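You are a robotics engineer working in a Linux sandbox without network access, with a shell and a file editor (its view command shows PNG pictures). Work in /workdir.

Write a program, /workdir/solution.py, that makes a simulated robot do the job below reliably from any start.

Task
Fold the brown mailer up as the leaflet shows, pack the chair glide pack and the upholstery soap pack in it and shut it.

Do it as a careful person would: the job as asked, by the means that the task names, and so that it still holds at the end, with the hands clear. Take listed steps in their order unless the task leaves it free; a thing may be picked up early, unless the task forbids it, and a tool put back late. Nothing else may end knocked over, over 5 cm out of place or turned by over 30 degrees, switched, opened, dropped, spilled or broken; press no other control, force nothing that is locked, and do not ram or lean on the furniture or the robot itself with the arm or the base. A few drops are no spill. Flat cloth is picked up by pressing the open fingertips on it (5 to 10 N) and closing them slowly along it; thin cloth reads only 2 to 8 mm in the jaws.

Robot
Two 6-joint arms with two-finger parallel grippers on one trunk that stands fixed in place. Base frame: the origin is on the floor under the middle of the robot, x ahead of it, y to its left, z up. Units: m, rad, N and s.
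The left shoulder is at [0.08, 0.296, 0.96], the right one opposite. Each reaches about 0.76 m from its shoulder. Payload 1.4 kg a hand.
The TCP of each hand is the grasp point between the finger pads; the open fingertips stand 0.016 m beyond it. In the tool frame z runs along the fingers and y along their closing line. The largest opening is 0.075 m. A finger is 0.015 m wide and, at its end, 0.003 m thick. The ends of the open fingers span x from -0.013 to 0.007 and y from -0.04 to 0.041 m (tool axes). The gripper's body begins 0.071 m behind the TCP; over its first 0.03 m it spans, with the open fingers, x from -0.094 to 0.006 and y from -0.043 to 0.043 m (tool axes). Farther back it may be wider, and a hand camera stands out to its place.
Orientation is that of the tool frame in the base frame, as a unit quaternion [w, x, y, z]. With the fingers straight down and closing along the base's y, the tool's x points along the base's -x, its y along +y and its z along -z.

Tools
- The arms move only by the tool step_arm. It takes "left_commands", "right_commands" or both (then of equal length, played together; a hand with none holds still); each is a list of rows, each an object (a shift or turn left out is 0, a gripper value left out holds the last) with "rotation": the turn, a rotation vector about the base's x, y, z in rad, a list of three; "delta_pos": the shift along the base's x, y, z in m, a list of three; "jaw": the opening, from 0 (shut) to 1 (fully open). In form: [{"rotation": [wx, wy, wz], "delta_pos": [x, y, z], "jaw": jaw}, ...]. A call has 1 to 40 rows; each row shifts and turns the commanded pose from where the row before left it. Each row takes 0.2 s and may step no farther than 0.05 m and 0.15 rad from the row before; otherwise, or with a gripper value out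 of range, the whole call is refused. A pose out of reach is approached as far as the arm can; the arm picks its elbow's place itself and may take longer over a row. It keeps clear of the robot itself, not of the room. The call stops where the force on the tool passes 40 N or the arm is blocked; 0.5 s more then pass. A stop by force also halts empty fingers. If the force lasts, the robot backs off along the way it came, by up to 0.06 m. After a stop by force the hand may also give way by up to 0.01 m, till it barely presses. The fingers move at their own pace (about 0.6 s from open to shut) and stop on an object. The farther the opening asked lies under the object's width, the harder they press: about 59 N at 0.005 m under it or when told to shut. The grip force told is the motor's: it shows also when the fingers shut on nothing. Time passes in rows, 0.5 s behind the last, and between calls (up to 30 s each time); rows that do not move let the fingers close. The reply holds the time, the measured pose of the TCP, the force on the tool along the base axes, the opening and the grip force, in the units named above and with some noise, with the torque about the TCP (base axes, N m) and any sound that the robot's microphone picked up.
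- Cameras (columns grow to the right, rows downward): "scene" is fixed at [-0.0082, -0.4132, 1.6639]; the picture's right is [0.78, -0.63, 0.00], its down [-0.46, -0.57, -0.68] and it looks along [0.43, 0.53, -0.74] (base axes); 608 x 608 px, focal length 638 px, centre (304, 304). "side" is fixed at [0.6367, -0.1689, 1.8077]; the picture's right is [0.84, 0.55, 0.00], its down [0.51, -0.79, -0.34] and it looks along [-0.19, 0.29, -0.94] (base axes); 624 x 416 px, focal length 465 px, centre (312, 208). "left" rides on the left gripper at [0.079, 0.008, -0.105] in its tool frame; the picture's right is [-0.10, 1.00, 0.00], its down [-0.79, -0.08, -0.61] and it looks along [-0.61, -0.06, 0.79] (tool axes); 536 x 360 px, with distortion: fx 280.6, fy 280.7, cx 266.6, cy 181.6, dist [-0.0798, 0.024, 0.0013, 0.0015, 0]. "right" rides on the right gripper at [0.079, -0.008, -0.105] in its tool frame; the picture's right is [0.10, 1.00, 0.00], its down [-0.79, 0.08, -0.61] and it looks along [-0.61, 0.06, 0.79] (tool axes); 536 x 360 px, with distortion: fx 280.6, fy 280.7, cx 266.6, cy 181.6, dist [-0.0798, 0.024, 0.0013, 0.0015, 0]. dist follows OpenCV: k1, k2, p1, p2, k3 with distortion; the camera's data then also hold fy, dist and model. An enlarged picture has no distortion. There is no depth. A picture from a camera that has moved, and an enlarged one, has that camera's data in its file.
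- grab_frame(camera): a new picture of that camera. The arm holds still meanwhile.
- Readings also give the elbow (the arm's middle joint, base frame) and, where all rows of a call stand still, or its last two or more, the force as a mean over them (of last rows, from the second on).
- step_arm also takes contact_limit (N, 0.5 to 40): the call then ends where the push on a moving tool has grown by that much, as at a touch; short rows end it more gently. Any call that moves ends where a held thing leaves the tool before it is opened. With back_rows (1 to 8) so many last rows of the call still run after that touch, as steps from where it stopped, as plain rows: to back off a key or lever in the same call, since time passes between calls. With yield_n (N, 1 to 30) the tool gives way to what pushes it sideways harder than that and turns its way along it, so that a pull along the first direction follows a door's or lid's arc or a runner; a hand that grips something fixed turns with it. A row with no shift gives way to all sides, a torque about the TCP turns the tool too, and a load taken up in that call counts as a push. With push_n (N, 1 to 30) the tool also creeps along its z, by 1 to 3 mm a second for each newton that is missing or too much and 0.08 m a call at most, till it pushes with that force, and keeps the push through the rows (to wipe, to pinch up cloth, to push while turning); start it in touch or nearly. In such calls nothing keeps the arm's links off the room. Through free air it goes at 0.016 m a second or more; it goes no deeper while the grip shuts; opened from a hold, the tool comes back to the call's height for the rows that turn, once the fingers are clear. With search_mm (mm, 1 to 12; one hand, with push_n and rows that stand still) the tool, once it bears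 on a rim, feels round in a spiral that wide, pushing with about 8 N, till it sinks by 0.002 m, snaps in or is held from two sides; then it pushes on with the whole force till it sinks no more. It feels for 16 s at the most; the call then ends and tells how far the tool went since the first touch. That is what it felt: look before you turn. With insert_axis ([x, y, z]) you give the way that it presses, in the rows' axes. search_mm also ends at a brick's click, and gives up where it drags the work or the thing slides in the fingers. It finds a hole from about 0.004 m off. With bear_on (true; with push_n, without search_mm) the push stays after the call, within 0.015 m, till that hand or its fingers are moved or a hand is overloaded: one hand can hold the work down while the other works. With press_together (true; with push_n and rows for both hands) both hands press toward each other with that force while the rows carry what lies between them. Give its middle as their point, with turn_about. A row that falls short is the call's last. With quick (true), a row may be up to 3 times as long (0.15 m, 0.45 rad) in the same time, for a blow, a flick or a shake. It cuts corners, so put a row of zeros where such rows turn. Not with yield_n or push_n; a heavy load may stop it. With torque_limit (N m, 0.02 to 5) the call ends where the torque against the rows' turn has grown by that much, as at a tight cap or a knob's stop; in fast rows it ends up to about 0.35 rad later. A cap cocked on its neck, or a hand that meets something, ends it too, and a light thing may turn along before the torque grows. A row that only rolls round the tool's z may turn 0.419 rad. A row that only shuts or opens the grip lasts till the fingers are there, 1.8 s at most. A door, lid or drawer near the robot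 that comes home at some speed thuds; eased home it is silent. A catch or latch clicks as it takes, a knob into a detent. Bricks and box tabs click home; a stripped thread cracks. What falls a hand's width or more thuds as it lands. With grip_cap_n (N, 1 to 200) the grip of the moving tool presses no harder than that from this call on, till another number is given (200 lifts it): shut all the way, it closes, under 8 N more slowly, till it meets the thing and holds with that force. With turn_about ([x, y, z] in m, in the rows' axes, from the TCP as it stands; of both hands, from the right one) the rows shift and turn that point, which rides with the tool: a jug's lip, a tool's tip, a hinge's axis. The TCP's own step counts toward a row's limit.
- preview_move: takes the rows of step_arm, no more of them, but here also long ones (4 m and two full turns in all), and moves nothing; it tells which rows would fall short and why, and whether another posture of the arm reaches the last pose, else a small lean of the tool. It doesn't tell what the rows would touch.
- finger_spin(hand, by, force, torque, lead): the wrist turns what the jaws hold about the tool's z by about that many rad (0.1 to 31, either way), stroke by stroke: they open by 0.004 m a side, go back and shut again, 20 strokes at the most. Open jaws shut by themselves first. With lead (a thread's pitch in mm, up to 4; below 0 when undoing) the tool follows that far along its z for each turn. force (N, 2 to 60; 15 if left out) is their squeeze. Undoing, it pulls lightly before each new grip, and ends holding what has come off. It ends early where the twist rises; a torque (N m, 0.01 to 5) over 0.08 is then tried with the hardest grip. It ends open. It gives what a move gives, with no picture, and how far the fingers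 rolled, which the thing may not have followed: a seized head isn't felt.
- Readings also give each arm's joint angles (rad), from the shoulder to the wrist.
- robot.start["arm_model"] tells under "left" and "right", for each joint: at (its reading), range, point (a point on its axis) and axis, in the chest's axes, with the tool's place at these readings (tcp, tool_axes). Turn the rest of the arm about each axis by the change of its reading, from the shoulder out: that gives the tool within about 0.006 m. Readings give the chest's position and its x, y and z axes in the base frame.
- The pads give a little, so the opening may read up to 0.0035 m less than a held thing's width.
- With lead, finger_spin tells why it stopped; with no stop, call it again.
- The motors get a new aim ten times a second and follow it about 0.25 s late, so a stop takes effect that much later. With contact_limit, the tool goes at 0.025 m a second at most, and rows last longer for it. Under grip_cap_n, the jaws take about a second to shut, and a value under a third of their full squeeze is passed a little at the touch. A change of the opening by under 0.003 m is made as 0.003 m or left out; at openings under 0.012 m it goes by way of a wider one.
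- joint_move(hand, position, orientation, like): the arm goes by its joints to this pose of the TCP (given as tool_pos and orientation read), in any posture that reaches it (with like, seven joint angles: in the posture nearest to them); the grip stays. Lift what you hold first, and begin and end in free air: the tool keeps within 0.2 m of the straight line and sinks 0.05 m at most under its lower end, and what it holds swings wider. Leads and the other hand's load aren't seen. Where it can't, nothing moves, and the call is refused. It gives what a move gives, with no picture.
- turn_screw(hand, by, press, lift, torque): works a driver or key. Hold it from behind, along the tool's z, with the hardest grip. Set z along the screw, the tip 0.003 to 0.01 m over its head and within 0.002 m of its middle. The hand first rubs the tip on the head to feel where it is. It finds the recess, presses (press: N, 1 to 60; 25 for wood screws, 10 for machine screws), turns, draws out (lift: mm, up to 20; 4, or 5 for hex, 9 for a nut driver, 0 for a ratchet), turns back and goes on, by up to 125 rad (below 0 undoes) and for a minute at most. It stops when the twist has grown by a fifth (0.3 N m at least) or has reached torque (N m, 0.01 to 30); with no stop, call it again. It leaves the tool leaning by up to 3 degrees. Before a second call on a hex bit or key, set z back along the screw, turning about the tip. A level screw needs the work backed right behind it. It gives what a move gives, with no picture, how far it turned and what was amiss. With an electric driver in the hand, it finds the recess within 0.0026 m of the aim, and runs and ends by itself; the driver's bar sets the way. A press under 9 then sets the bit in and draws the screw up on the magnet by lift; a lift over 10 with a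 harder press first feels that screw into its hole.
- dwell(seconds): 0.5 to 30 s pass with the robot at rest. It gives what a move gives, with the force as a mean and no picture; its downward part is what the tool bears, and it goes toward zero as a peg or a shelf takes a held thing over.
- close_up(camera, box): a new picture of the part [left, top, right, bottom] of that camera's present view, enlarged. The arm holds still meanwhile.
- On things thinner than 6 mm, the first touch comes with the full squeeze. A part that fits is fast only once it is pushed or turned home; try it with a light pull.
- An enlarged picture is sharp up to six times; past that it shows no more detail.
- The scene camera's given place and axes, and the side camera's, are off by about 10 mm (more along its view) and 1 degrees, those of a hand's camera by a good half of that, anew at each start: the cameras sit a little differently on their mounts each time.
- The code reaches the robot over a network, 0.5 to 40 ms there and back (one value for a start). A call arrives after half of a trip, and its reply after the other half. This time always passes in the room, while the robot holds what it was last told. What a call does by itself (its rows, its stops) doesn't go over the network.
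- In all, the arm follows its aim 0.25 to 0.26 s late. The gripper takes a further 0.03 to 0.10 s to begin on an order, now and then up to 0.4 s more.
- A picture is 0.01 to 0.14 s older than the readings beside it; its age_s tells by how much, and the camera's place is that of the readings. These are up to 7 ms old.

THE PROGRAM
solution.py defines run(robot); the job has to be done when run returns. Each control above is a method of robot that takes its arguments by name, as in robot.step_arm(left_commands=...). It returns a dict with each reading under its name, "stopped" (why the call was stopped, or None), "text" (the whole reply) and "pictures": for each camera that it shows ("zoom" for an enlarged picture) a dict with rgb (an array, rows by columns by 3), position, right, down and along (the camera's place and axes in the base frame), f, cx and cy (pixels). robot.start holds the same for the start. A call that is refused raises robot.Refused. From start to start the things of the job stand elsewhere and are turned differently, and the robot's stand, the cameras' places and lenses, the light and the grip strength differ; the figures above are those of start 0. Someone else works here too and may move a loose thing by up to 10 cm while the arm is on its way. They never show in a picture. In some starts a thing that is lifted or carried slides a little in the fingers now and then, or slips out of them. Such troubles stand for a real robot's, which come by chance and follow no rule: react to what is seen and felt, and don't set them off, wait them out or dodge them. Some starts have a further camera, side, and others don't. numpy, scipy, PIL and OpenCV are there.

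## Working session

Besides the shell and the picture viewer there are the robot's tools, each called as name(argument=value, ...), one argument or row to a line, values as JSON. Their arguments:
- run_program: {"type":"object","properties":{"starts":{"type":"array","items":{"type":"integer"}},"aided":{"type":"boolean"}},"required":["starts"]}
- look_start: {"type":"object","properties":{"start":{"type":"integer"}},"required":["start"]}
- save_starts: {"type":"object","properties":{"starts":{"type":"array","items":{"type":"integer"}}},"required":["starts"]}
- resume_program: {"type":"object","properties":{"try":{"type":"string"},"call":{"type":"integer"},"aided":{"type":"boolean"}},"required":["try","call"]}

Start 0 reads:
time_s: 0.0
left_tool_pos: [0.3159, 0.2368, 0.993]
left_orientation: [0.002, 0.003, 1.0, -0.003]
left_wrist_force: [-0.4, -1.2, 0.3]
left_ft_torque: [0.02, -0.04, 0.0]
left_gripper_width: 0.0749
left_finger_force: 0.0
left_joint angles: [0.206, 0.127, 0.0, 1.639, 1.372, 1.564, 0.199]
left_elbow: [0.1119, 0.2891, 1.222]
right_tool_pos: [0.2923, -0.4128, 0.9707]
right_orientation: [-0.01, 0.003, 1.0, -0.003]
right_wrist_force: [0.0, -1.0, 0.7]
right_ft_torque: [-0.03, 0.02, 0.01]
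right_gripper_width: 0.0749
right_finger_force: 0.0
right_joint angles: [-0.38, 0.115, 0.0, 1.745, 1.297, 1.585, -0.375]
right_elbow: [0.107, -0.3192, 1.222]
chest position: [-0.0, -0.0, 0.9599]
chest axes: [[1.0, 0.0, 0.0], [0.0, 1.0, 0.0], [0.0, 0.0, 1.0]]
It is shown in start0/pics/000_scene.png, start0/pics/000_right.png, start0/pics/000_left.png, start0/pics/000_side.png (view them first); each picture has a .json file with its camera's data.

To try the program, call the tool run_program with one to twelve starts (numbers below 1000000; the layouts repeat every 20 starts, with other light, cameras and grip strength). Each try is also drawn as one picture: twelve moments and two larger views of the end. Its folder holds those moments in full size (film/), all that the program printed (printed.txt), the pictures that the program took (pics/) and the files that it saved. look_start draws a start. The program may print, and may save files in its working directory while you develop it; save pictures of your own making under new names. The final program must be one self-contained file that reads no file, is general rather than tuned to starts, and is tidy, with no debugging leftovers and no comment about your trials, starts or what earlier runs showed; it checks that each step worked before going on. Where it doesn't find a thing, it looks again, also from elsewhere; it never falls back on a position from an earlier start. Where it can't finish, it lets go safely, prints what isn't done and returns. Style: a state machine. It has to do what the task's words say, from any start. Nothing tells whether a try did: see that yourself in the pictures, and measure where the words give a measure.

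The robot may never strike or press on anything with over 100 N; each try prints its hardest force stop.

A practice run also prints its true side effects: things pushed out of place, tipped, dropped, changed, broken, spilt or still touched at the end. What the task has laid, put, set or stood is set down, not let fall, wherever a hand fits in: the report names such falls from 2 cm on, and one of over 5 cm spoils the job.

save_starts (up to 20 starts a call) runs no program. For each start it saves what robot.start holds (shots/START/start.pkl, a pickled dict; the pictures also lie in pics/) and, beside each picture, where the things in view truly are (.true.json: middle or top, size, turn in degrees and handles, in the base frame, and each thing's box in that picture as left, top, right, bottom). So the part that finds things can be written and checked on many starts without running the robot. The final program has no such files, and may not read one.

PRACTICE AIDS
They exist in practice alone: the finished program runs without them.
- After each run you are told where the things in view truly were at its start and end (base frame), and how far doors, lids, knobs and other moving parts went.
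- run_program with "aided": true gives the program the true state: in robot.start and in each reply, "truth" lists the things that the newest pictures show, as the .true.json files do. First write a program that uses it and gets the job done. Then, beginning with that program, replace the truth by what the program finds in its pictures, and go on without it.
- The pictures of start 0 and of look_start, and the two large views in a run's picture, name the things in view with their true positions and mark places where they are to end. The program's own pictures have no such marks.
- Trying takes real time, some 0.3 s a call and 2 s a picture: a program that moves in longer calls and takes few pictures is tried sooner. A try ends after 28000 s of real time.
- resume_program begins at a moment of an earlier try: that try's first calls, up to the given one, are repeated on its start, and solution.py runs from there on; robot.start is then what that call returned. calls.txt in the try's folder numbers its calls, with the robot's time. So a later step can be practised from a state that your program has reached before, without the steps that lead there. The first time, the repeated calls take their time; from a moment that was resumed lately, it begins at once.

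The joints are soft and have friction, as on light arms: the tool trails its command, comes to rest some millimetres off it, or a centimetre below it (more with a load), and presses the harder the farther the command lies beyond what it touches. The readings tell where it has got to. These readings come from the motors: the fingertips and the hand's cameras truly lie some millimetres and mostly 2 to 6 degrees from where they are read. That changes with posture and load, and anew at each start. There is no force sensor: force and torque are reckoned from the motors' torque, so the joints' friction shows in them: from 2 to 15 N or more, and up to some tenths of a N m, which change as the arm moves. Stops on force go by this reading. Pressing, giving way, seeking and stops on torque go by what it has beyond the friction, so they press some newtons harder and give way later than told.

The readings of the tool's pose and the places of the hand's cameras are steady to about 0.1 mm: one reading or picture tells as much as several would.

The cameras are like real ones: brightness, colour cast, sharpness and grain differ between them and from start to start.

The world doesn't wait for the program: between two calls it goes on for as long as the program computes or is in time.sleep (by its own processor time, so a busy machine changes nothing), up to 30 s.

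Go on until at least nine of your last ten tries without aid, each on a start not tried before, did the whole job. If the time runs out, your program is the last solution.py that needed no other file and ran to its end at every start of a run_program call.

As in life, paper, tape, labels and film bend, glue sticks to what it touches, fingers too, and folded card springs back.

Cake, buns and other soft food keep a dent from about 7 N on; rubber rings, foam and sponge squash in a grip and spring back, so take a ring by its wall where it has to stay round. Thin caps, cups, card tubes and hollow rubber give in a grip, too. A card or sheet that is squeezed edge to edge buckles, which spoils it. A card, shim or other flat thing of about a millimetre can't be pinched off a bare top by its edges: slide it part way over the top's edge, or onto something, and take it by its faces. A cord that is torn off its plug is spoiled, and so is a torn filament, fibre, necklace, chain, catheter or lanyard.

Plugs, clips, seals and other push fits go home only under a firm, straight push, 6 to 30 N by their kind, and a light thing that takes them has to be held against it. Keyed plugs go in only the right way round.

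```bash
cd /workdir; ls -laR . | head -50; cat start0/pics/*.json; nproc; free -g; python3 -V
```

```text
.:
total 16
drwxr-xr-x  4 agent agent 4096 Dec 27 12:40 .
drwxr-xr-x 22 root  root  4096 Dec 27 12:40 ..
drwxr-xr-x  2 agent agent 4096 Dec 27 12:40 pics
drwxr-xr-x  3 agent agent 4096 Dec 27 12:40 start0

./pics:
total 8
drwxr-xr-x 2 agent agent 4096 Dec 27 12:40 .
drwxr-xr-x 4 agent agent 4096 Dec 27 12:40 ..

./start0:
total 12
drwxr-xr-x 3 agent agent 4096 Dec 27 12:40 .
drwxr-xr-x 4 agent agent 4096 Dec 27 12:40 ..
drwxr-xr-x 2 agent agent 4096 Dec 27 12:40 pics

./start0/pics:
total 1500
drwxr-xr-x 2 agent agent   4096 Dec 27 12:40 .
drwxr-xr-x 3 agent agent   4096 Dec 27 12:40 ..
-rw-r--r-- 1 agent agent    276 Jan  1  1970 000_left.json
-rw-r--r-- 1 agent agent 316744 Jan  1  1970 000_left.png
-rw-r--r-- 1 agent agent    276 Jan  1  1970 000_right.json
-rw-r--r-- 1 agent agent 233230 Jan  1  1970 000_right.png
-rw-r--r-- 1 agent agent    200 Jan  1  1970 000_scene.json
-rw-r--r-- 1 agent agent 578569 Jan  1  1970 000_scene.png
-rw-r--r-- 1 agent agent    198 Jan  1  1970 000_side.json
-rw-r--r-- 1 agent agent 373650 Jan  1  1970 000_side.png
{"position": [0.2361, 0.2462, 1.0979], "right": [0.1023, 0.9947, -0.0079], "down": [0.7844, -0.0758, 0.6156], "along": [0.6118, -0.0692, -0.788], "f": 280.6, "cx": 266.6, "cy": 181.6, "fy": 280.7, "dist": [-0.0798, 0.024, 0.0013, 0.0015, 0], "model": "radial", "age_s": 0.042}{"position": [0.2145, -0.419, 1.0771], "right": [-0.0923, 0.9957, -0.0059], "down": [0.7988, 0.0775, 0.5966], "along": [0.5944, 0.0504, -0.8025], "f": 280.6, "cx": 266.6, "cy": 181.6, "fy": 280.7, "dist": [-0.0798, 0.024, 0.0013, 0.0015, 0], "model": "radial", "age_s": 0.034}{"position": [-0.0082, -0.4132, 1.6639], "right": [0.7768, -0.6297, 0.0], "down":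 [-0.4631, -0.5713, -0.6776], "along": [0.4267, 0.5264, -0.7354], "f": 638.1, "cx": 304.0, "cy": 304.0, "age_s": 0.068}{"position": [0.6367, -0.1689, 1.8077], "right": [0.8376, 0.5463, 0.0], "down": [0.5131, -0.7868, -0.3432], "along": [-0.1874, 0.2874, -0.9393], "f": 464.8, "cx": 312.0, "cy": 208.0, "age_s": 0.129}2
               total        used        free      shared  buff/cache   available
Mem:               3           0           3           0           0           3
Swap:              0           0           0
Python 3.13.15
```

View /workdir/start0/pics/000_scene.png

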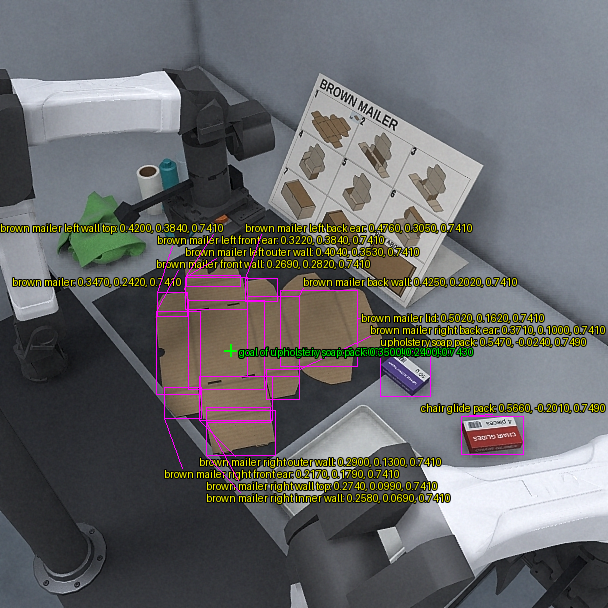

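View /workdir/start0/pics/000_side.png

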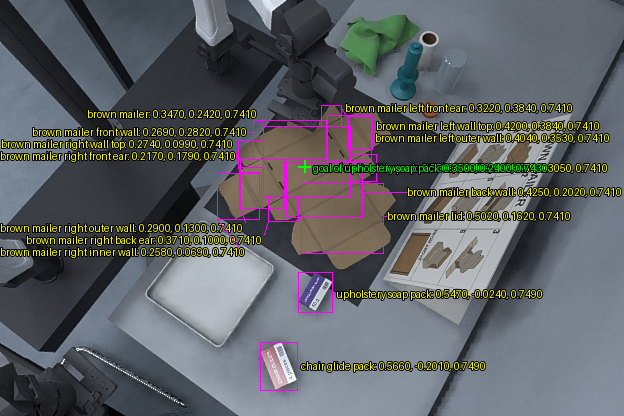

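View /workdir/start0/pics/000_left.png

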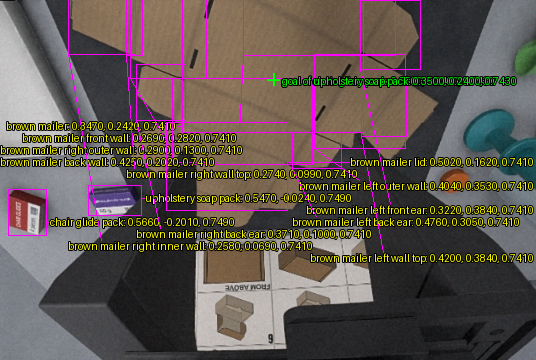

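View /workdir/start0/pics/000_right.png

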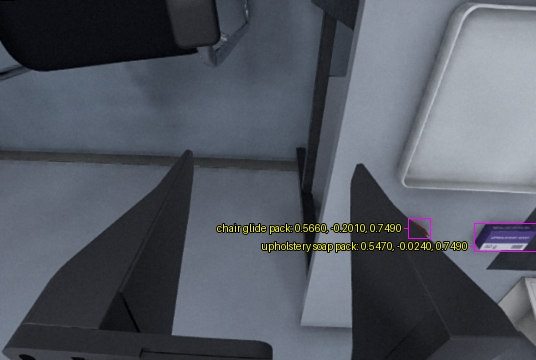

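save_starts(
  starts=[0,1,2,3,4,5,6,7,8,9,10,11,12,13,14,15,16,17,18,19],
)

```text
shots/0: start.pkl, pics/000_scene.true.json, pics/000_right.true.json, pics/000_left.true.json, pics/000_side.true.json
shots/1: start.pkl, pics/000_scene.true.json, pics/000_right.true.json, pics/000_left.true.json, pics/000_side.true.json
shots/2: start.pkl, pics/000_scene.true.json, pics/000_right.true.json, pics/000_left.true.json, pics/000_side.true.json
shots/3: start.pkl, pics/000_scene.true.json, pics/000_right.true.json, pics/000_left.true.json, pics/000_side.true.json
shots/4: start.pkl, pics/000_scene.true.json, pics/000_right.true.json, pics/000_left.true.json, pics/000_side.true.json
shots/5: start.pkl, pics/000_scene.true.json, pics/000_right.true.json, pics/000_left.true.json, pics/000_side.true.json
shots/6: start.pkl, pics/000_scene.true.json, pics/000_right.true.json, pics/000_left.true.json, pics/000_side.true.json
shots/7: start.pkl, pics/000_scene.true.json, pics/000_right.true.json, pics/000_left.true.json, pics/000_side.true.json
shots/8: start.pkl, pics/000_scene.true.json, pics/000_right.true.json, pics/000_left.true.json, pics/000_side.true.json
shots/9: start.pkl, pics/000_scene.true.json, pics/000_right.true.json, pics/000_left.true.json, pics/000_side.true.json
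shots/10: start.pkl, pics/000_scene.true.json, pics/000_right.true.json, pics/000_left.true.json, pics/000_side.true.json
shots/11: start.pkl, pics/000_scene.true.json, pics/000_right.true.json, pics/000_left.true.json, pics/000_side.true.json
shots/12: start.pkl, pics/000_scene.true.json, pics/000_right.true.json, pics/000_left.true.json, pics/000_side.true.json
shots/13: start.pkl, pics/000_scene.true.json, pics/000_right.true.json, pics/000_left.true.json, pics/000_side.true.json
shots/14: start.pkl, pics/000_scene.true.json, pics/000_right.true.json, pics/000_left.true.json, pics/000_side.true.json
shots/15: start.pkl, pics/000_scene.true.json, pics/000_right.true.json, pics/000_left.true.json, pics/000_side.true.json
shots/16: start.pkl, pics/000_scene.true.json, pics/000_right.true.json, pics/000_left.true.json, pics/000_side.true.json
shots/17: start.pkl, pics/000_scene.true.json, pics/000_right.true.json, pics/000_left.true.json, pics/000_side.true.json
shots/18: start.pkl, pics/000_scene.true.json, pics/000_right.true.json, pics/000_left.true.json, pics/000_side.true.json
shots/19: start.pkl, pics/000_scene.true.json, pics/000_right.true.json, pics/000_left.true.json, pics/000_side.true.json
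```

```bash
cd /workdir; ls -R shots/0 shots/1; python3 -c "
import pickle,json
s=pickle.load(open('shots/0/start.pkl','rb'))
for k,v in s.items():
    if k=='pictures':
        for c,p in v.items(): print(c,{a:(b if a!='rgb' else b.shape) for a,b in p.items()})
    else: print(k,repr(v))
"; python3 -c "
import json
for t in json.load(open('/workdir/shots/0/pics/000_scene.true.json')): print(t)
"; pip list 2>/dev/null
```

```text
shots/0:
pics
start.pkl

shots/0/pics:
000_left.json
000_left.png
000_left.true.json
000_right.json
000_right.png
000_right.true.json
000_scene.json
000_scene.png
000_scene.true.json
000_side.json
000_side.png
000_side.true.json

shots/1:
pics
start.pkl

shots/1/pics:
000_left.json
000_left.png
000_left.true.json
000_right.json
000_right.png
000_right.true.json
000_scene.json
000_scene.png
000_scene.true.json
000_side.json
000_side.png
000_side.true.json
stopped None
text 'time_s: 0.0\nleft_tool_pos: [0.3159, 0.2368, 0.993]\nleft_orientation: [0.002, 0.003, 1.0, -0.003]\nleft_wrist_force: [-0.4, -1.2, 0.3]\nleft_ft_torque: [0.02, -0.04, 0.0]\nleft_gripper_width: 0.0749\nleft_finger_force: 0.0\nleft_joint angles: [0.206, 0.127, 0.0, 1.639, 1.372, 1.564, 0.199]\nleft_elbow: [0.1119, 0.2891, 1.222]\nright_tool_pos: [0.2923, -0.4128, 0.9707]\nright_orientation: [-0.01, 0.003, 1.0, -0.003]\nright_wrist_force: [0.0, -1.0, 0.7]\nright_ft_torque: [-0.03, 0.02, 0.01]\nright_gripper_width: 0.0749\nright_finger_force: 0.0\nright_joint angles: [-0.38, 0.115, 0.0, 1.745, 1.297, 1.585, -0.375]\nright_elbow: [0.107, -0.3192, 1.222]\nchest position: [-0.0, -0.0, 0.9599]\nchest axes: [[1.0, 0.0, 0.0], [0.0, 1.0, 0.0], [0.0, 0.0, 1.0]]'
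time_s 0.0
left_tool_pos [0.3159, 0.2368, 0.993]
left_orientation [0.002, 0.003, 1.0, -0.003]
left_wrist_force [-0.4, -1.2, 0.3]
left_ft_torque [0.02, -0.04, 0.0]
left_gripper_width 0.0749
left_finger_force 0.0
left_joint angles [0.206, 0.127, 0.0, 1.639, 1.372, 1.564, 0.199]
left_elbow [0.1119, 0.2891, 1.222]
right_tool_pos [0.2923, -0.4128, 0.9707]
right_orientation [-0.01, 0.003, 1.0, -0.003]
right_wrist_force [0.0, -1.0, 0.7]
right_ft_torque [-0.03, 0.02, 0.01]
right_gripper_width 0.0749
right_finger_force 0.0
right_joint angles [-0.38, 0.115, 0.0, 1.745, 1.297, 1.585, -0.375]
right_elbow [0.107, -0.3192, 1.222]
chest position [-0.0, -0.0, 0.9599]
chest axes [[1.0, 0.0, 0.0], [0.0, 1.0, 0.0], [0.0, 0.0, 1.0]]
scene {'position': array([-0.0082, -0.4132,  1.6639]), 'right': array([ 0.7768, -0.6297,  0.    ]), 'down': array([-0.4631, -0.5713, -0.6776]), 'along': array([ 0.4267,  0.5264, -0.7354]), 'f': 638.1, 'cx': 304.0, 'cy': 304.0, 'age_s': 0.068, 'rgb': (608, 608, 3)}
right {'position': array([ 0.2145, -0.419 ,  1.0771]), 'right': array([-0.0923,  0.9957, -0.0059]), 'down': array([0.7988, 0.0775, 0.5966]), 'along': array([ 0.5944,  0.0504, -0.8025]), 'f': 280.6, 'cx': 266.6, 'cy': 181.6, 'fy': 280.7, 'dist': array([-0.0798,  0.024 ,  0.0013,  0.0015,  0.    ]), 'model': 'radial', 'age_s': 0.034, 'rgb': (360, 536, 3)}
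left {'position': array([0.2361, 0.2462, 1.0979]), 'right': array([ 0.1023,  0.9947, -0.0079]), 'down': array([ 0.7844, -0.0758,  0.6156]), 'along': array([ 0.6118, -0.0692, -0.788 ]), 'f': 280.6, 'cx': 266.6, 'cy': 181.6, 'fy': 280.7, 'dist': array([-0.0798,  0.024 ,  0.0013,  0.0015,  0.    ]), 'model': 'radial', 'age_s': 0.042, 'rgb': (360, 536, 3)}
side {'position': array([ 0.6367, -0.1689,  1.8077]), 'right': array([0.8376, 0.5463, 0.    ]), 'down': array([ 0.5131, -0.7868, -0.3432]), 'along': array([-0.1874,  0.2874, -0.9393]), 'f': 464.8, 'cx': 312.0, 'cy': 208.0, 'age_s': 0.129, 'rgb': (416, 624, 3)}
arm_model {'left': {'at': [0.20543, 0.12723, 0.0, 1.63799, 1.37183, 1.56416, 0.19984], 'range': [[-2.58309, 3.01942], [-1.53589, 2.05949], [0.0, 0.0], [0.03491, 3.05433], [-1.53589, 1.53589], [0.03491, 3.10669], [-2.05949, 2.05949]], 'point': [[0.06, 0.3, -0.0409], [0.0796, 0.2959, 0.0], [0.0796, 0.2959, 0.0], [0.1124, 0.2891, 0.2619], [0.359, 0.2377, 0.2734], [0.398, 0.2296, 0.1996], [0.3595, 0.2374, 0.1641]], 'axis': [[0.0, 0.0, -1.0], [0.2039, 0.979, 0.0], [0.0, 0.0, 0.0], [0.2039, 0.979, 0.0], [0.2039, 0.979, 0.0], [0.979, -0.2039, 0.0046], [-0.0031, 0.0074, 1.0]], 'slides': [False, False, False, False, False, False, False], 'tcp': [0.3159, 0.2367, 0.033], 'tool_axes': [[-1.0, 0.0056, -0.0032], [0.0056, 1.0, -0.0074], [0.0031, -0.0074, -1.0]]}, 'right': {'at': [-0.38101, 0.11484, 0.0, 1.74463, 1.2973, 1.58424, -0.3749], 'range': [[-2.58309, 3.01942], [-1.53589, 2.05949], [0.0, 0.0], [0.03491, 3.05433], [-1.53589, 1.53589], [0.03491, 3.10669], [-2.05949, 2.05949]], 'point': [[0.06, -0.3, -0.0409], [0.0786, -0.3074, 0.0], [0.0786, -0.3074, 0.0], [0.1067, -0.3187, 0.2623], [0.3405, -0.4124, 0.25], [0.3761, -0.4266, 0.1754], [0.3388, -0.4122, 0.1407]], 'axis': [[0.0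, 0.0, 1.0], [0.3718, 0.9283, 0.0], [0.0, 0.0, 0.0], [0.3718, 0.9283, 0.0], [0.3718, 0.9283, 0.0], [-0.9282, 0.3718, 0.0153], [-0.0192, -0.0069, -0.9998]], 'slides': [False, False, False, False, False, False, False], 'tcp': [0.2923, -0.4128, 0.0106], 'tool_axes': [[-0.9998, 0.006, 0.0192], [0.0059, 1.0, -0.007], [-0.0192, -0.0069, -0.9998]]}}
time_s
things
```

```bash
cd /workdir; python3 -c "
import json
d=json.load(open('/workdir/shots/0/pics/000_scene.true.json'))
for t in d['things']: print(t)
"; python3 -c "
import importlib.metadata as m
print([(d.name,d.version) for d in m.distributions()])"; which gcc g++ cc
```

```text
{'name': 'brown mailer', 'centre': [0.347, 0.242, 0.741], 'size': [0.186, 0.113, 0.003], 'yaw': -117.0, 'tilt': 0, 'foot_top_z': [0.74, 0.743], 'box': [188, 300, 264, 389]}
{'name': 'chair glide pack', 'centre': [0.566, -0.201, 0.749], 'size': [0.085, 0.05, 0.019], 'yaw': 147.0, 'tilt': 0, 'foot_top_z': [0.74, 0.759], 'box': [461, 416, 523, 454]}
{'name': 'brown mailer inside', 'top': [0.35, 0.24, 0.743], 'size': [0.142, 0.086], 'yaw': -117.0}
{'name': 'upholstery soap pack', 'centre': [0.547, -0.024, 0.749], 'size': [0.075, 0.045, 0.018], 'yaw': 93.0, 'tilt': 0, 'foot_top_z': [0.74, 0.758], 'box': [380, 351, 430, 396]}
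{'name': 'brown mailer front wall', 'centre': [0.269, 0.282, 0.741], 'moves': 'turns', 'axis': [0.46, 0.89, 0.0], 'pivot': [0.296, 0.267, 0.741], 'now': 0.0, 'shut_open': [90.0, 0.0], 'box': [156, 311, 200, 394]}
{'name': 'brown mailer right outer wall', 'centre': [0.29, 0.13, 0.741], 'moves': 'turns', 'axis': [-0.89, 0.46, 0.0], 'pivot': [0.304, 0.159, 0.741], 'now': -0.0, 'shut_open': [90.0, 0.0], 'box': [199, 376, 272, 420]}
{'name': 'brown mailer right front ear', 'centre': [0.217, 0.179, 0.741], 'handles': [[0.212, 0.16, 0.741]], 'moves': 'turns', 'axis': [-0.89, 0.46, 0.0], 'pivot': [0.227, 0.202, 0.741], 'now': -0.0, 'shut_open': [90.0, 0.0], 'box': [164, 387, 201, 418]}
{'name': 'brown mailer back wall', 'centre': [0.425, 0.202, 0.741], 'moves': 'turns', 'axis': [-0.46, -0.89, 0.0], 'pivot': [0.397, 0.216, 0.741], 'now': -0.0, 'shut_open': [90.0, 0.0], 'box': [247, 296, 299, 376]}
{'name': 'brown mailer right wall top', 'centre': [0.274, 0.099, 0.741], 'moves': 'turns', 'axis': [-0.89, 0.46, 0.0], 'pivot': [0.275, 0.103, 0.741], 'now': 0.0, 'shut_open': [90.0, 0.0], 'box': [206, 407, 270, 422]}
{'name': 'brown mailer left outer wall', 'centre': [0.404, 0.353, 0.741], 'moves': 'turns', 'axis': [0.89, -0.46, 0.0], 'pivot': [0.389, 0.325, 0.741], 'now': -0.0, 'shut_open': [90.0, 0.0], 'box': [185, 277, 247, 309]}
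{'name': 'brown mailer left front ear', 'centre': [0.322, 0.384, 0.741], 'handles': [[0.334, 0.399, 0.741]], 'moves': 'turns', 'axis': [0.89, -0.46, 0.0], 'pivot': [0.309, 0.362, 0.741], 'now': -0.0, 'shut_open': [90.0, 0.0], 'box': [157, 292, 187, 316]}
{'name': 'brown mailer right back ear', 'centre': [0.371, 0.1, 0.741], 'handles': [[0.359, 0.084, 0.741]], 'moves': 'turns', 'axis': [-0.89, 0.46, 0.0], 'pivot': [0.385, 0.121, 0.741], 'now': 0.0, 'shut_open': [90.0, 0.0], 'box': [266, 369, 299, 399]}
{'name': 'brown mailer left back ear', 'centre': [0.476, 0.305, 0.741], 'handles': [[0.482, 0.324, 0.741]], 'moves': 'turns', 'axis': [0.89, -0.46, 0.0], 'pivot': [0.467, 0.281, 0.741], 'now': 0.0, 'shut_open': [90.0, 0.0], 'box': [245, 278, 277, 301]}
{'name': 'brown mailer right inner wall', 'centre': [0.258, 0.069, 0.741], 'handles': [[0.248, 0.048, 0.741]], 'moves': 'turns', 'axis': [-0.89, 0.46, 0.0], 'pivot': [0.272, 0.097, 0.741], 'now': 0.0, 'shut_open': [90.0, 0.0], 'box': [206, 410, 275, 455]}
{'name': 'brown mailer left wall top', 'centre': [0.42, 0.384, 0.741], 'moves': 'turns', 'axis': [0.89, -0.46, 0.0], 'pivot': [0.418, 0.381, 0.741], 'now': 0.0, 'shut_open': [90.0, 0.0], 'box': [186, 275, 240, 286]}
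{'name': 'brown mailer lid', 'centre': [0.502, 0.162, 0.741], 'moves': 'turns', 'axis': [-0.46, -0.89, 0.0], 'pivot': [0.453, 0.187, 0.741], 'now': -0.0, 'shut_open': [90.0, 0.0], 'box': [280, 290, 357, 366]}
[('opencv-python-headless', '4.12.0.88'), ('PyOpenGL', '3.1.10'), ('scipy', '1.16.1'), ('pillow', '12.3.0'), ('fsspec', '2024.12.0'), ('numpy', '2.3.5'), ('absl-py', '2.2.2'), ('glfw', '2.10.0'), ('mujoco', '3.10.0'), ('etils', '1.12.0'), ('typing_extensions', '4.15.0'), ('importlib_resources', '6.4.4'), ('zipp', '3.21.0')]which: no gcc in (/usr/local/sbin:/usr/local/bin:/usr/sbin:/usr/bin:/sbin:/bin)
which: no g++ in (/usr/local/sbin:/usr/local/bin:/usr/sbin:/usr/bin:/sbin:/bin)
which: no cc in (/usr/local/sbin:/usr/local/bin:/usr/sbin:/usr/bin:/sbin:/bin)
```

```bash
cd /workdir; mkdir -p dev v; cat > dev/mont.py <<'E'
import sys,cv2,numpy as np
def mont(files,out,cols,scale=1.0,label=True):
    ims=[]
    for f in files:
        im=cv2.imread(f) if isinstance(f,str) else f
        if im is None: continue
        im=cv2.resize(im,None,fx=scale,fy=scale,interpolation=cv2.INTER_AREA if scale<1 else cv2.INTER_CUBIC)
        if label and isinstance(f,str): cv2.putText(im,f[-28:],(3,14),0,0.45,(0,255,255),1)
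        ims.append(im)
    h=max(i.shape[0] for i in ims);w=max(i.shape[1] for i in ims)
    rows=(len(ims)+cols-1)//cols
    M=np.zeros((rows*h,cols*w,3),np.uint8)
    for k,i in enumerate(ims): M[k//cols*h:k//cols*h+i.shape[0],k%cols*w:k%cols*w+i.shape[1]]=i
    cv2.imwrite(out,M)
if __name__=='__main__':
    mont(sys.argv[4:],sys.argv[1],int(sys.argv[2]),float(sys.argv[3]))
E
python3 dev/mont.py v/a.png 3 1 shots/{0,1,2,3,4,5}/pics/000_scene.png; python3 dev/mont.py v/b.png 4 0.8 shots/{6,7,8,9,10,11,12,13,14,15,16,17}/pics/000_scene.png
```

```text
(no output)
```

View /workdir/v/a.png

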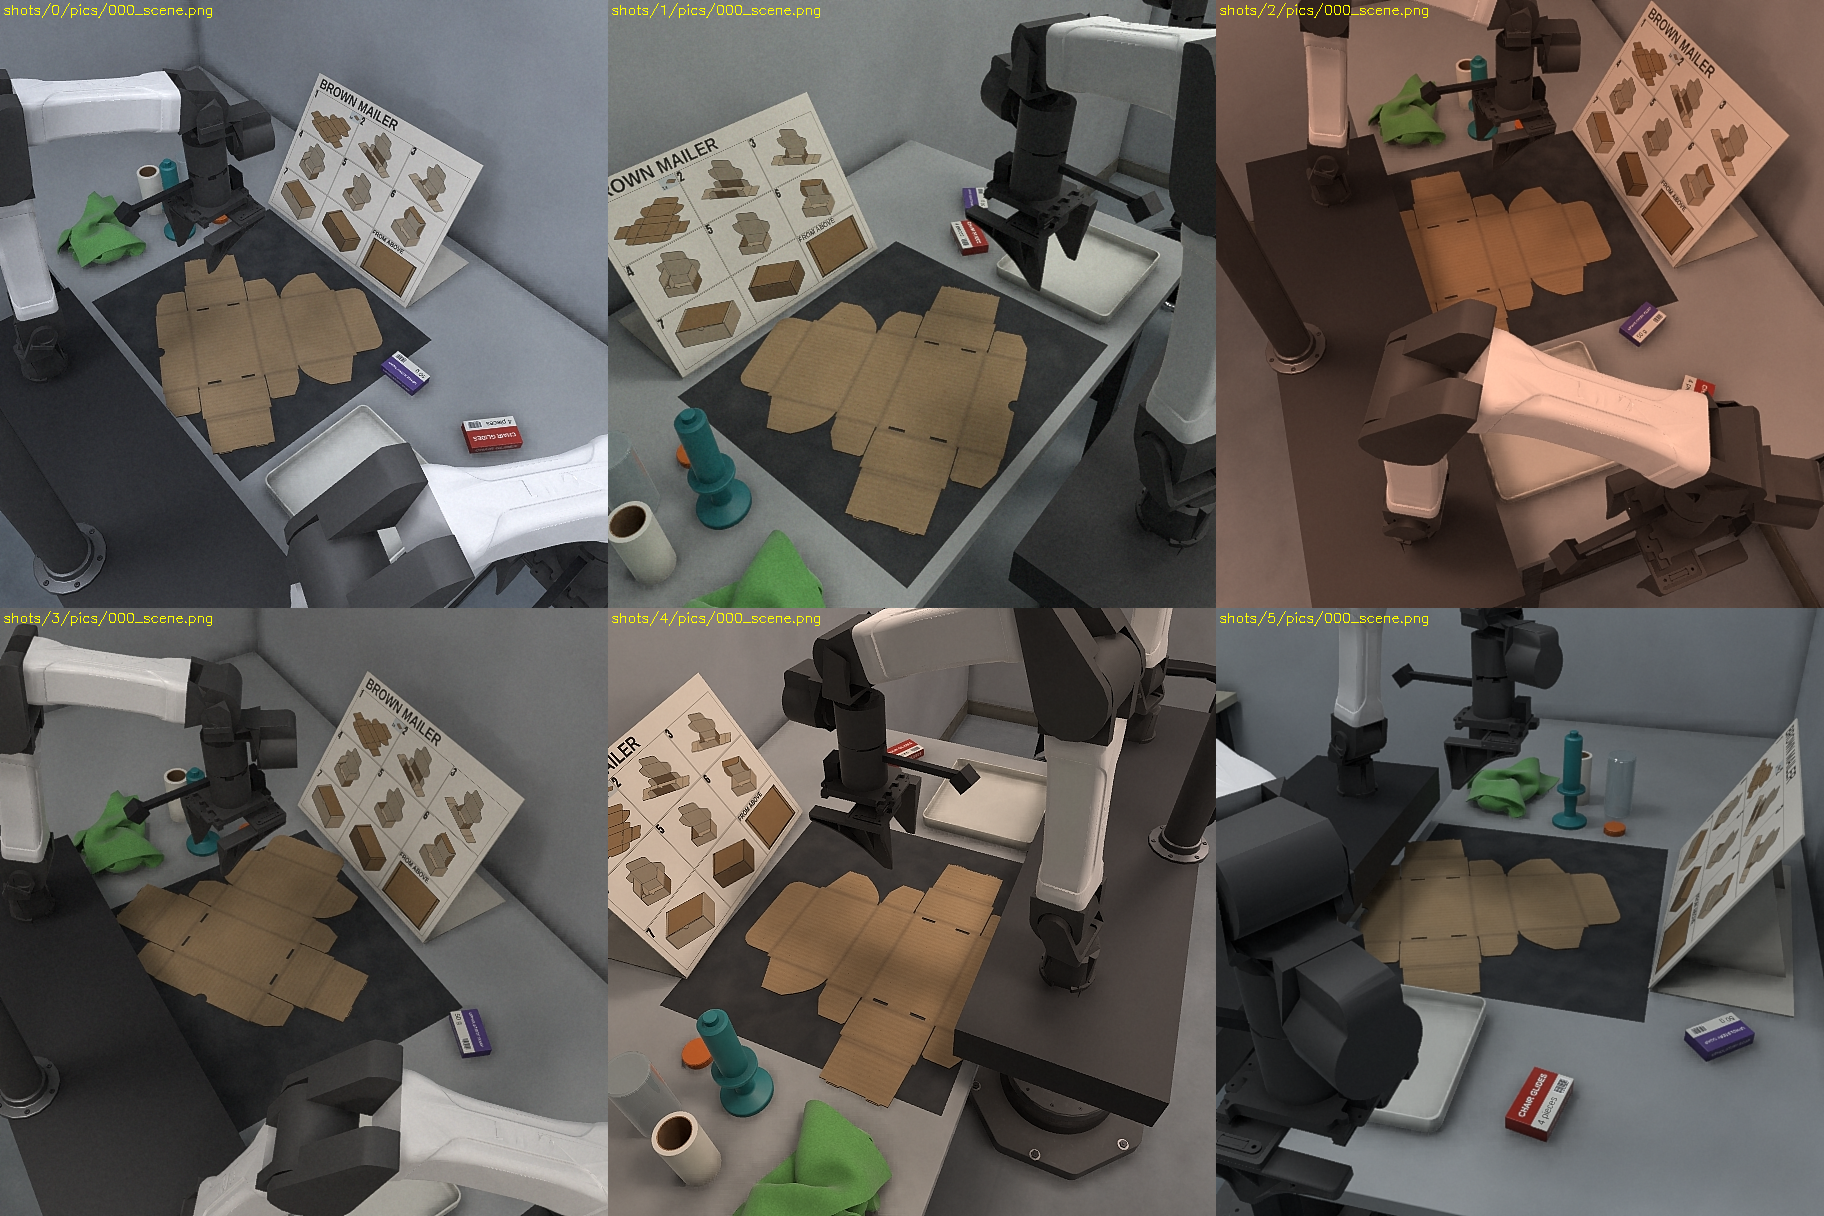

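View /workdir/v/b.png

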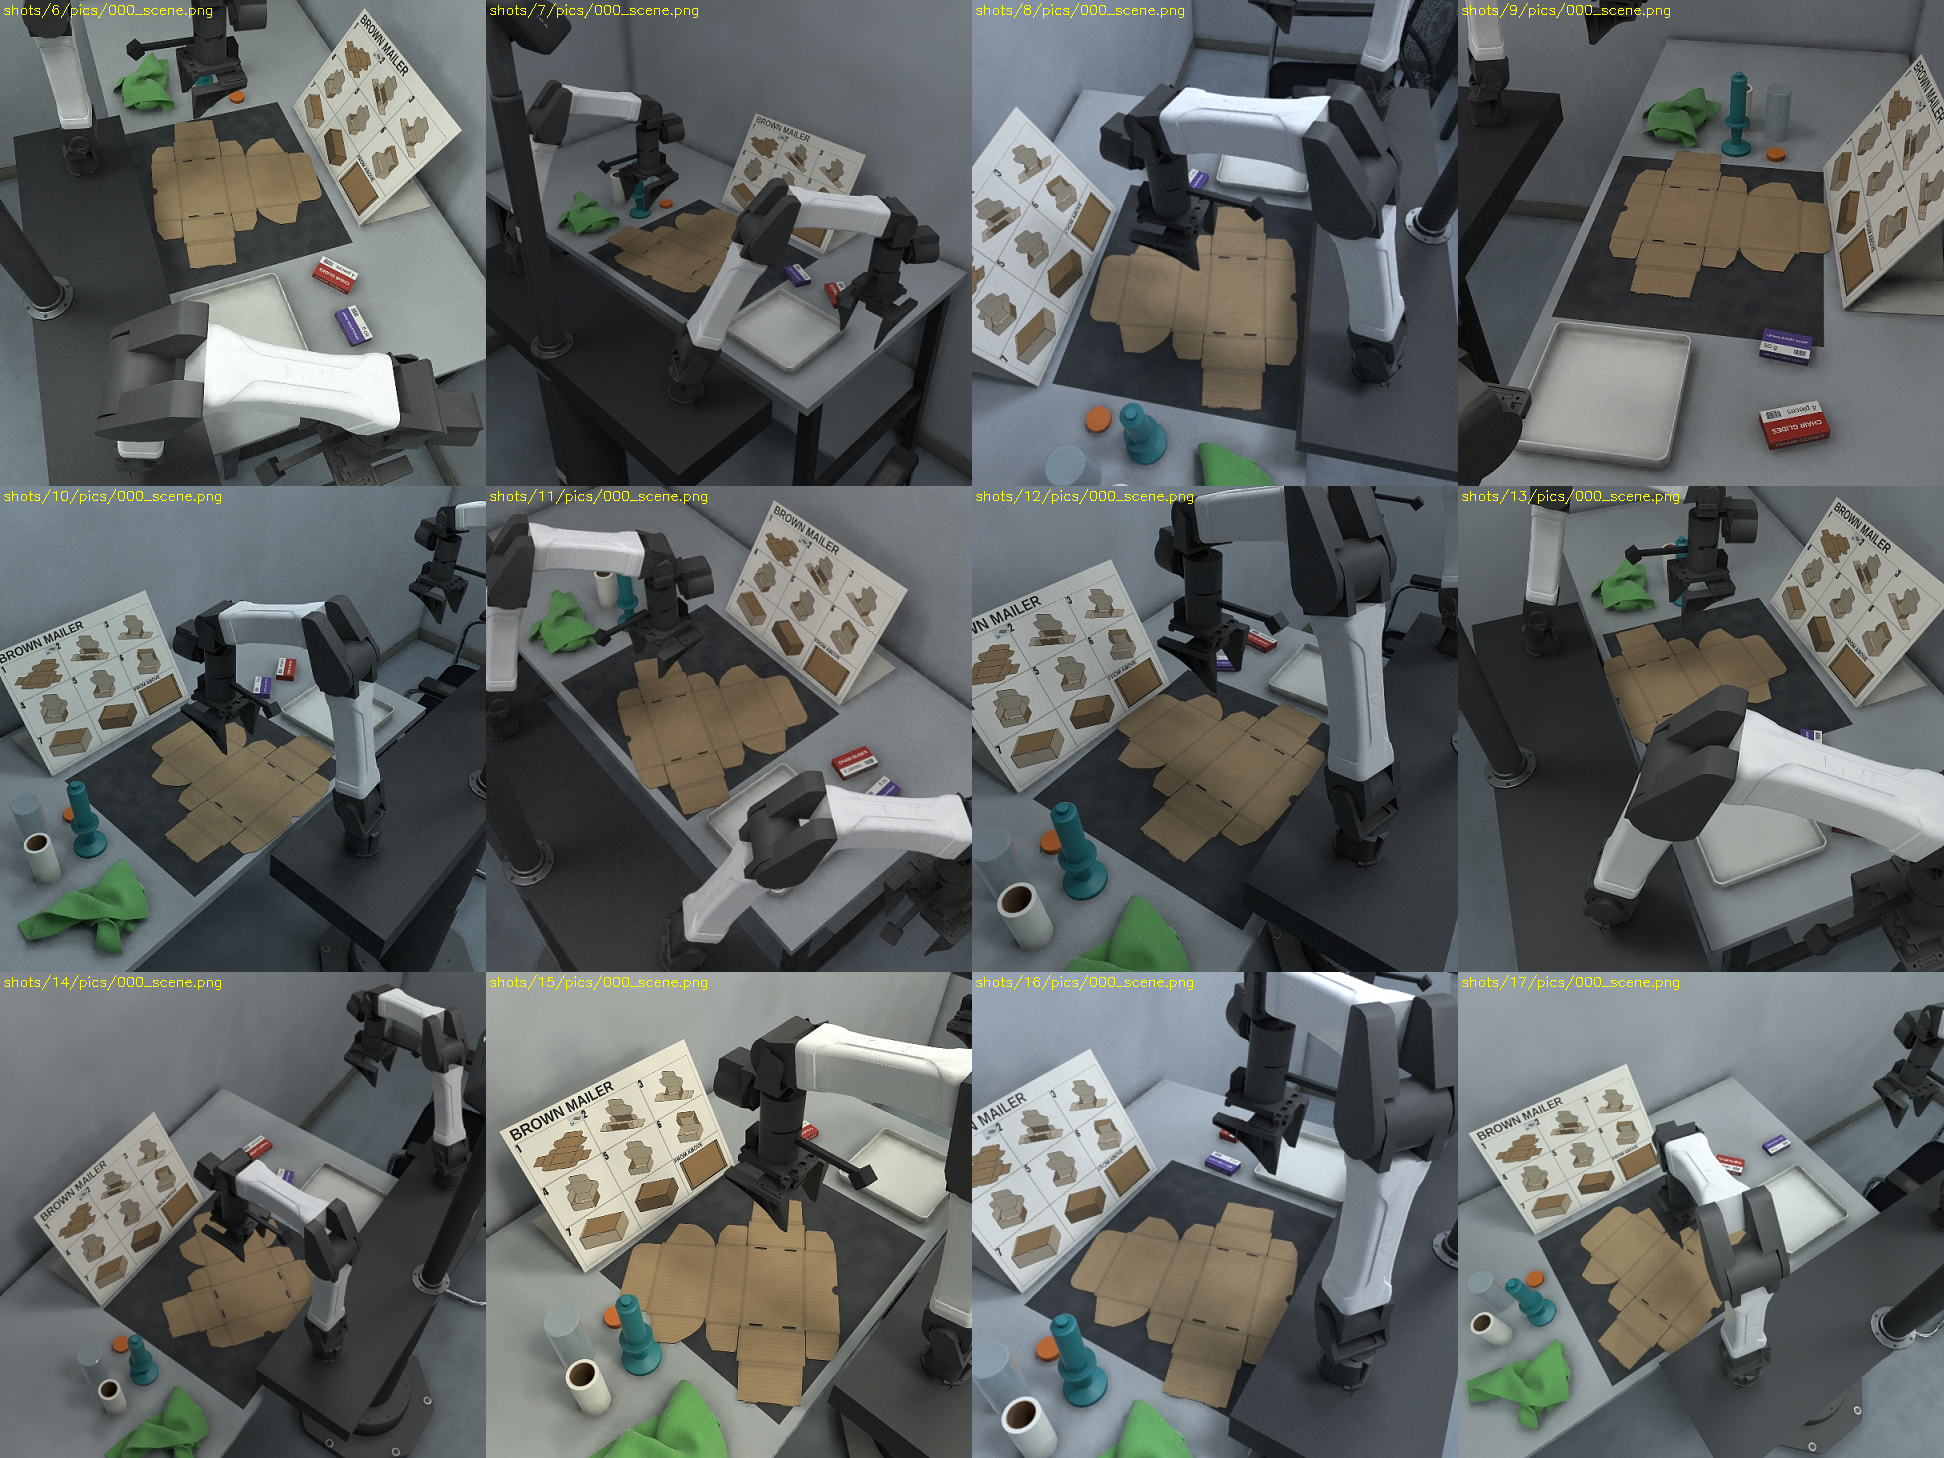

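```bash
cd /workdir; cat > dev/stats.py <<'E'
import json,glob,pickle,numpy as np
allnames={}
for s in range(20):
    T={}
    for f in glob.glob(f'shots/{s}/pics/*.true.json'):
        for t in json.load(open(f))['things']: T[t['name']]=t
    st=pickle.load(open(f'shots/{s}/start.pkl','rb'))
    m=T['brown mailer']
    print(s,m['centre'],m['size'],m['yaw'],[ (T[n]['centre'],T[n]['size'],T[n]['yaw']) if n in T else None for n in('chair glide pack','upholstery soap pack')],list(st['pictures']),st['chest position'],st['pictures']['scene']['position'])
    y=np.radians(m['yaw']);R=np.array([[np.cos(y),np.sin(y)],[-np.sin(y),np.cos(y)]])
    for n,t in T.items():
        if 'pivot' in t:
            allnames.setdefault(n,[]).append(np.r_[R@(np.array(t['centre'][:2])-m['centre'][:2]),R@(np.array(t['pivot'][:2])-m['centre'][:2]),R@np.array(t['axis'][:2]),t['shut_open'], R@(np.array(t['handles'][0][:2])-m['centre'][:2]) if 'handles' in t else [0,0]])
        elif 'mailer' not in n and 'pack' not in n: print('   ',t)
np.set_printoptions(precision=4,suppress=True,linewidth=200)
for n,v in allnames.items():
    v=np.array(v);print(n,len(v),v.mean(0),v.std(0).max())
E
python3 dev/stats.py
```

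```text
0 [0.347, 0.242, 0.741] [0.186, 0.113, 0.003] -117.0 [([0.566, -0.201, 0.749], [0.085, 0.05, 0.019], 147.0), ([0.547, -0.024, 0.749], [0.075, 0.045, 0.018], 93.0)] ['scene', 'right', 'left', 'side'] [-0.0, -0.0, 0.9599] [-0.0082 -0.4132  1.6639]
1 [0.411, 0.241, 0.741] [0.186, 0.113, 0.003] -68.0 [([0.586, -0.086, 0.749], [0.085, 0.05, 0.019], 142.0), ([0.65, -0.194, 0.749], [0.075, 0.045, 0.018], -49.0)] ['scene', 'right', 'left', 'side'] [0.0001, 0.0001, 0.9599] [0.0556 0.7124 1.4445]
2 [0.246, 0.178, 0.741] [0.186, 0.113, 0.003] -94.0 [([0.518, -0.243, 0.749], [0.085, 0.05, 0.019], -131.0), ([0.508, -0.078, 0.749], [0.075, 0.045, 0.018], 26.0)] ['scene', 'right', 'left', 'side'] [0.0001, 0.0, 0.96] [ 0.1112 -0.5452  1.663 ]
3 [0.337, 0.144, 0.741] [0.186, 0.113, 0.003] -59.0 [([0.479, -0.332, 0.749], [0.085, 0.05, 0.019], -25.0), ([0.568, -0.197, 0.749], [0.075, 0.045, 0.018], -113.0)] ['scene', 'right', 'left', 'side'] [0.0001, 0.0002, 0.9599] [ 0.0315 -0.5456  1.7171]
4 [0.264, 0.28, 0.741] [0.186, 0.113, 0.003] -92.0 [([0.519, -0.232, 0.749], [0.085, 0.05, 0.019], -118.0), ([0.48, -0.055, 0.749], [0.075, 0.045, 0.018], 78.0)] ['scene', 'right', 'left', 'side'] [0.0, 0.0002, 0.9599] [0.0759 0.7703 1.4462]
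5 [0.246, 0.151, 0.742] [0.186, 0.113, 0.003] -70.0 [([0.492, -0.226, 0.749], [0.085, 0.05, 0.019], 79.0), ([0.689, -0.064, 0.749], [0.075, 0.045, 0.018], -140.0)] ['scene', 'right', 'left', 'side'] [0.0, -0.0001, 0.9598] [ 0.5983 -0.8367  1.4067]
6 [0.311, 0.258, 0.741] [0.186, 0.113, 0.003] -100.0 [([0.517, -0.069, 0.749], [0.085, 0.05, 0.019], 130.0), ([0.504, -0.188, 0.749], [0.075, 0.045, 0.018], 93.0)] ['scene', 'right', 'left', 'side'] [0.0, -0.0001, 0.9601] [ 0.144  -0.4629  1.6559]
    {'name': 'white tray', 'centre': [0.285, -0.135, 0.752], 'size': [0.215, 0.215, 0.025], 'yaw': -90.0, 'tilt': 0, 'foot_top_z': [0.74, 0.765], 'box': [-8, -2, 81, 142]}
7 [0.466, 0.191, 0.741] [0.186, 0.113, 0.003] -80.0 [([0.639, -0.245, 0.749], [0.085, 0.05, 0.019], 55.0), ([0.63, -0.114, 0.749], [0.075, 0.045, 0.018], 68.0)] ['scene', 'right', 'left', 'side'] [0.0001, 0.0001, 0.9599] [-0.5432 -1.0094  1.8021]
8 [0.298, 0.15, 0.741] [0.186, 0.113, 0.003] -83.0 [([0.54, -0.163, 0.749], [0.085, 0.05, 0.019], 112.0), ([0.444, -0.12, 0.749], [0.075, 0.045, 0.018], 74.0)] ['scene', 'right', 'left', 'side'] [-0.0, 0.0, 0.96] [0.258  0.6044 1.5763]
9 [0.471, 0.198, 0.742] [0.186, 0.113, 0.003] -90.0 [([0.703, -0.254, 0.749], [0.085, 0.05, 0.019], -159.0), ([0.686, -0.116, 0.749], [0.075, 0.045, 0.018], -6.0)] ['scene', 'right', 'left', 'side'] [0.0, -0.0001, 0.96] [ 0.6431 -0.7827  1.5055]
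    {'name': 'green cloth', 'centre': [0.403, 0.527, 0.763], 'corners': [[0.464, 0.447, 0.756], [0.495, 0.652, 0.745], [0.441, 0.654, 0.765], [0.333, 0.481, 0.747]], 'top_z': 0.801, 'own_corners': [[0.314, 0.554, 0.742], [0.399, 0.488, 0.741], [0.333, 0.481, 0.747], [0.495, 0.652, 0.745]], 'lies_open': 0.22, 'box': [264, 108, 404, 213]}
    {'name': 'white tray', 'centre': [0.435, -0.235, 0.752], 'size': [0.215, 0.215, 0.025], 'yaw': -90.0, 'tilt': 0, 'foot_top_z': [0.74, 0.765]}
    {'name': 'teal lint roller', 'centre': [0.55, 0.455, 0.832], 'size': [0.068, 0.068, 0.184], 'yaw': -90.0, 'tilt': 0, 'foot_top_z': [0.74, 0.923], 'box': [260, 226, 297, 322]}
    {'name': 'sticky roll', 'centre': [0.55, 0.555, 0.79], 'size': [0.048, 0.048, 0.1], 'yaw': -90.0, 'tilt': 0, 'foot_top_z': [0.74, 0.84], 'box': [319, 225, 356, 284]}
    {'name': 'clear cover', 'centre': [0.635, 0.525, 0.8], 'size': [0.055, 0.055, 0.12], 'yaw': -90.0, 'tilt': 0, 'foot_top_z': [0.74, 0.86], 'box': [303, 258, 330, 285]}
10 [0.357, 0.26, 0.741] [0.186, 0.113, 0.003] -91.0 [([0.608, -0.143, 0.749], [0.085, 0.05, 0.019], 125.0), ([0.599, -0.032, 0.749], [0.075, 0.045, 0.018], 128.0)] ['scene', 'right', 'left', 'side'] [0.0, 0.0001, 0.9601] [-0.2219  0.9191  1.7146]
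11 [0.389, 0.154, 0.741] [0.186, 0.113, 0.003] -112.0 [([0.614, -0.17, 0.749], [0.085, 0.05, 0.019], -14.0), ([0.597, -0.261, 0.749], [0.075, 0.045, 0.018], -176.0)] ['scene', 'right', 'left', 'side'] [0.0, -0.0, 0.9599] [-0.1325 -0.6503  1.9161]
12 [0.314, 0.168, 0.741] [0.186, 0.113, 0.003] -96.0 [([0.506, -0.251, 0.749], [0.085, 0.05, 0.019], -11.0), ([0.527, -0.11, 0.749], [0.075, 0.045, 0.018], 33.0)] ['scene', 'right', 'left', 'side'] [0.0, 0.0, 0.96] [0.0268 0.7215 1.4097]
13 [0.3, 0.205, 0.741] [0.186, 0.113, 0.003] -87.0 [([0.518, -0.265, 0.749], [0.085, 0.05, 0.019], 146.0), ([0.525, -0.076, 0.749], [0.075, 0.045, 0.018], 61.0)] ['scene', 'right', 'left', 'side'] [0.0, 0.0001, 0.96] [ 0.0934 -0.6105  1.5942]
14 [0.314, 0.233, 0.741] [0.186, 0.113, 0.003] -125.0 [([0.588, -0.175, 0.749], [0.085, 0.05, 0.019], 80.0), ([0.453, -0.119, 0.749], [0.075, 0.045, 0.018], 110.0)] ['scene', 'right', 'left', 'side'] [-0.0002, 0.0001, 0.96] [-0.1624  0.9295  2.2491]
15 [0.37, 0.292, 0.742] [0.186, 0.113, 0.003] -54.0 [([0.593, -0.093, 0.749], [0.085, 0.05, 0.019], 78.0), ([0.514, -0.017, 0.749], [0.075, 0.045, 0.018], -94.0)] ['scene', 'right', 'left', 'side'] [-0.0002, -0.0, 0.9599] [0.0733 0.7556 1.5504]
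16 [0.298, 0.176, 0.741] [0.186, 0.113, 0.003] -76.0 [([0.513, -0.279, 0.749], [0.085, 0.05, 0.019], -92.0), ([0.475, -0.137, 0.749], [0.075, 0.045, 0.018], -5.0)] ['scene', 'right', 'left', 'side'] [0.0001, -0.0, 0.96] [0.0589 0.6586 1.4476]
    {'name': 'white tray', 'centre': [0.285, -0.235, 0.752], 'size': [0.215, 0.215, 0.025], 'yaw': -90.0, 'tilt': 0, 'foot_top_z': [0.74, 0.765], 'box': [-8, -5, 140, 162]}
17 [0.331, 0.293, 0.741] [0.186, 0.113, 0.003] -73.0 [([0.559, -0.031, 0.749], [0.085, 0.05, 0.019], -140.0), ([0.54, -0.196, 0.749], [0.075, 0.045, 0.018], -91.0)] ['scene', 'right', 'left', 'side'] [-0.0003, 0.0001, 0.9599] [-0.0425  0.4467  1.6844]
18 [0.347, 0.141, 0.741] [0.186, 0.113, 0.003] -60.0 [([0.639, -0.157, 0.749], [0.085, 0.05, 0.019], -97.0), ([0.511, -0.151, 0.749], [0.075, 0.045, 0.018], 91.0)] ['scene', 'right', 'left', 'side'] [-0.0001, 0.0, 0.9599] [ 0.1609 -0.5723  1.6485]
19 [0.32, 0.158, 0.741] [0.186, 0.113, 0.003] -70.0 [([0.486, -0.12, 0.749], [0.085, 0.05, 0.019], 67.0), ([0.612, -0.172, 0.749], [0.075, 0.045, 0.018], -4.0)] ['scene', 'right', 'left', 'side'] [-0.0001, -0.0001, 0.9601] [0.2153 0.7093 1.4884]
brown mailer front wall 20 [ 0.0001 -0.0878  0.0002 -0.0567 -1.0002 -0.0012 90.      0.      0.      0.    ] 0.005498115045322125
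brown mailer right outer wall 18 [ 0.1252  0.      0.0935  0.      0.0019 -1.0001 90.      0.      0.      0.    ] 0.005094957891649426
brown mailer right front ear 15 [ 0.1153 -0.0867  0.0903 -0.0888  0.0023 -1.0004 90.      0.      0.1348 -0.0826] 0.004896772826613132
brown mailer back wall 19 [-0.      0.0881  0.0001  0.0564  1.0002  0.0013 90.      0.      0.      0.    ] 0.0056335487456764845
brown mailer right wall top 16 [ 0.16    0.      0.1564  0.0002  0.0018 -1.0002 90.      0.      0.      0.    ] 0.005150020422790332
brown mailer left outer wall 20 [-0.125  -0.0001 -0.0931 -0.0002 -0.0012  1.0002 90.      0.      0.      0.    ] 0.005498115045322123
brown mailer left front ear 18 [-0.1149 -0.0867 -0.0897 -0.089  -0.0018  1.0002 90.      0.     -0.134  -0.083 ] 0.005524542376010311
brown mailer right back ear 19 [ 0.115   0.0865  0.09    0.0886  0.0013 -1.0002 90.      0.      0.1344  0.0828] 0.005633548745676481
brown mailer left back ear 20 [-0.1149  0.0864 -0.0899  0.0885 -0.0012  1.0002 90.      0.     -0.1344  0.0825] 0.005498115045322123
brown mailer right inner wall 8 [ 0.1943  0.0001  0.1632 -0.0001  0.0011 -1.0013 90.      0.      0.2178  0.0002] 0.005742206923423551
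brown mailer left wall top 19 [-0.1597 -0.0003 -0.1562 -0.0004 -0.0016  1.0002 90.      0.      0.      0.    ] 0.0054423511691446816
brown mailer lid 15 [ 0.      0.1742 -0.0001  0.1194  0.9995  0.0008 90.      0.      0.      0.    ] 0.005765595991975064
brown mailer left inner wall 11 [-0.1941 -0.0001 -0.1631 -0.0003 -0.0015  1.0002 90.      0.     -0.2172 -0.0002] 0.005085310048980022
brown mailer left lid wing 7 [-0.1046  0.1749 -0.0813  0.173   0.0014  0.9998 90.      0.     -0.1276  0.1862] 0.006189078949854562
brown mailer right lid wing 6 [ 0.106   0.1745  0.0828  0.1726 -0.0028 -0.9998 90.      0.      0.1291  0.1857] 0.0054376227336033825
brown mailer tuck flap 1 [ 0.002   0.2578  0.002   0.2297  1.0031 -0.01   90.      0.      0.0016  0.2778] 0.0
```

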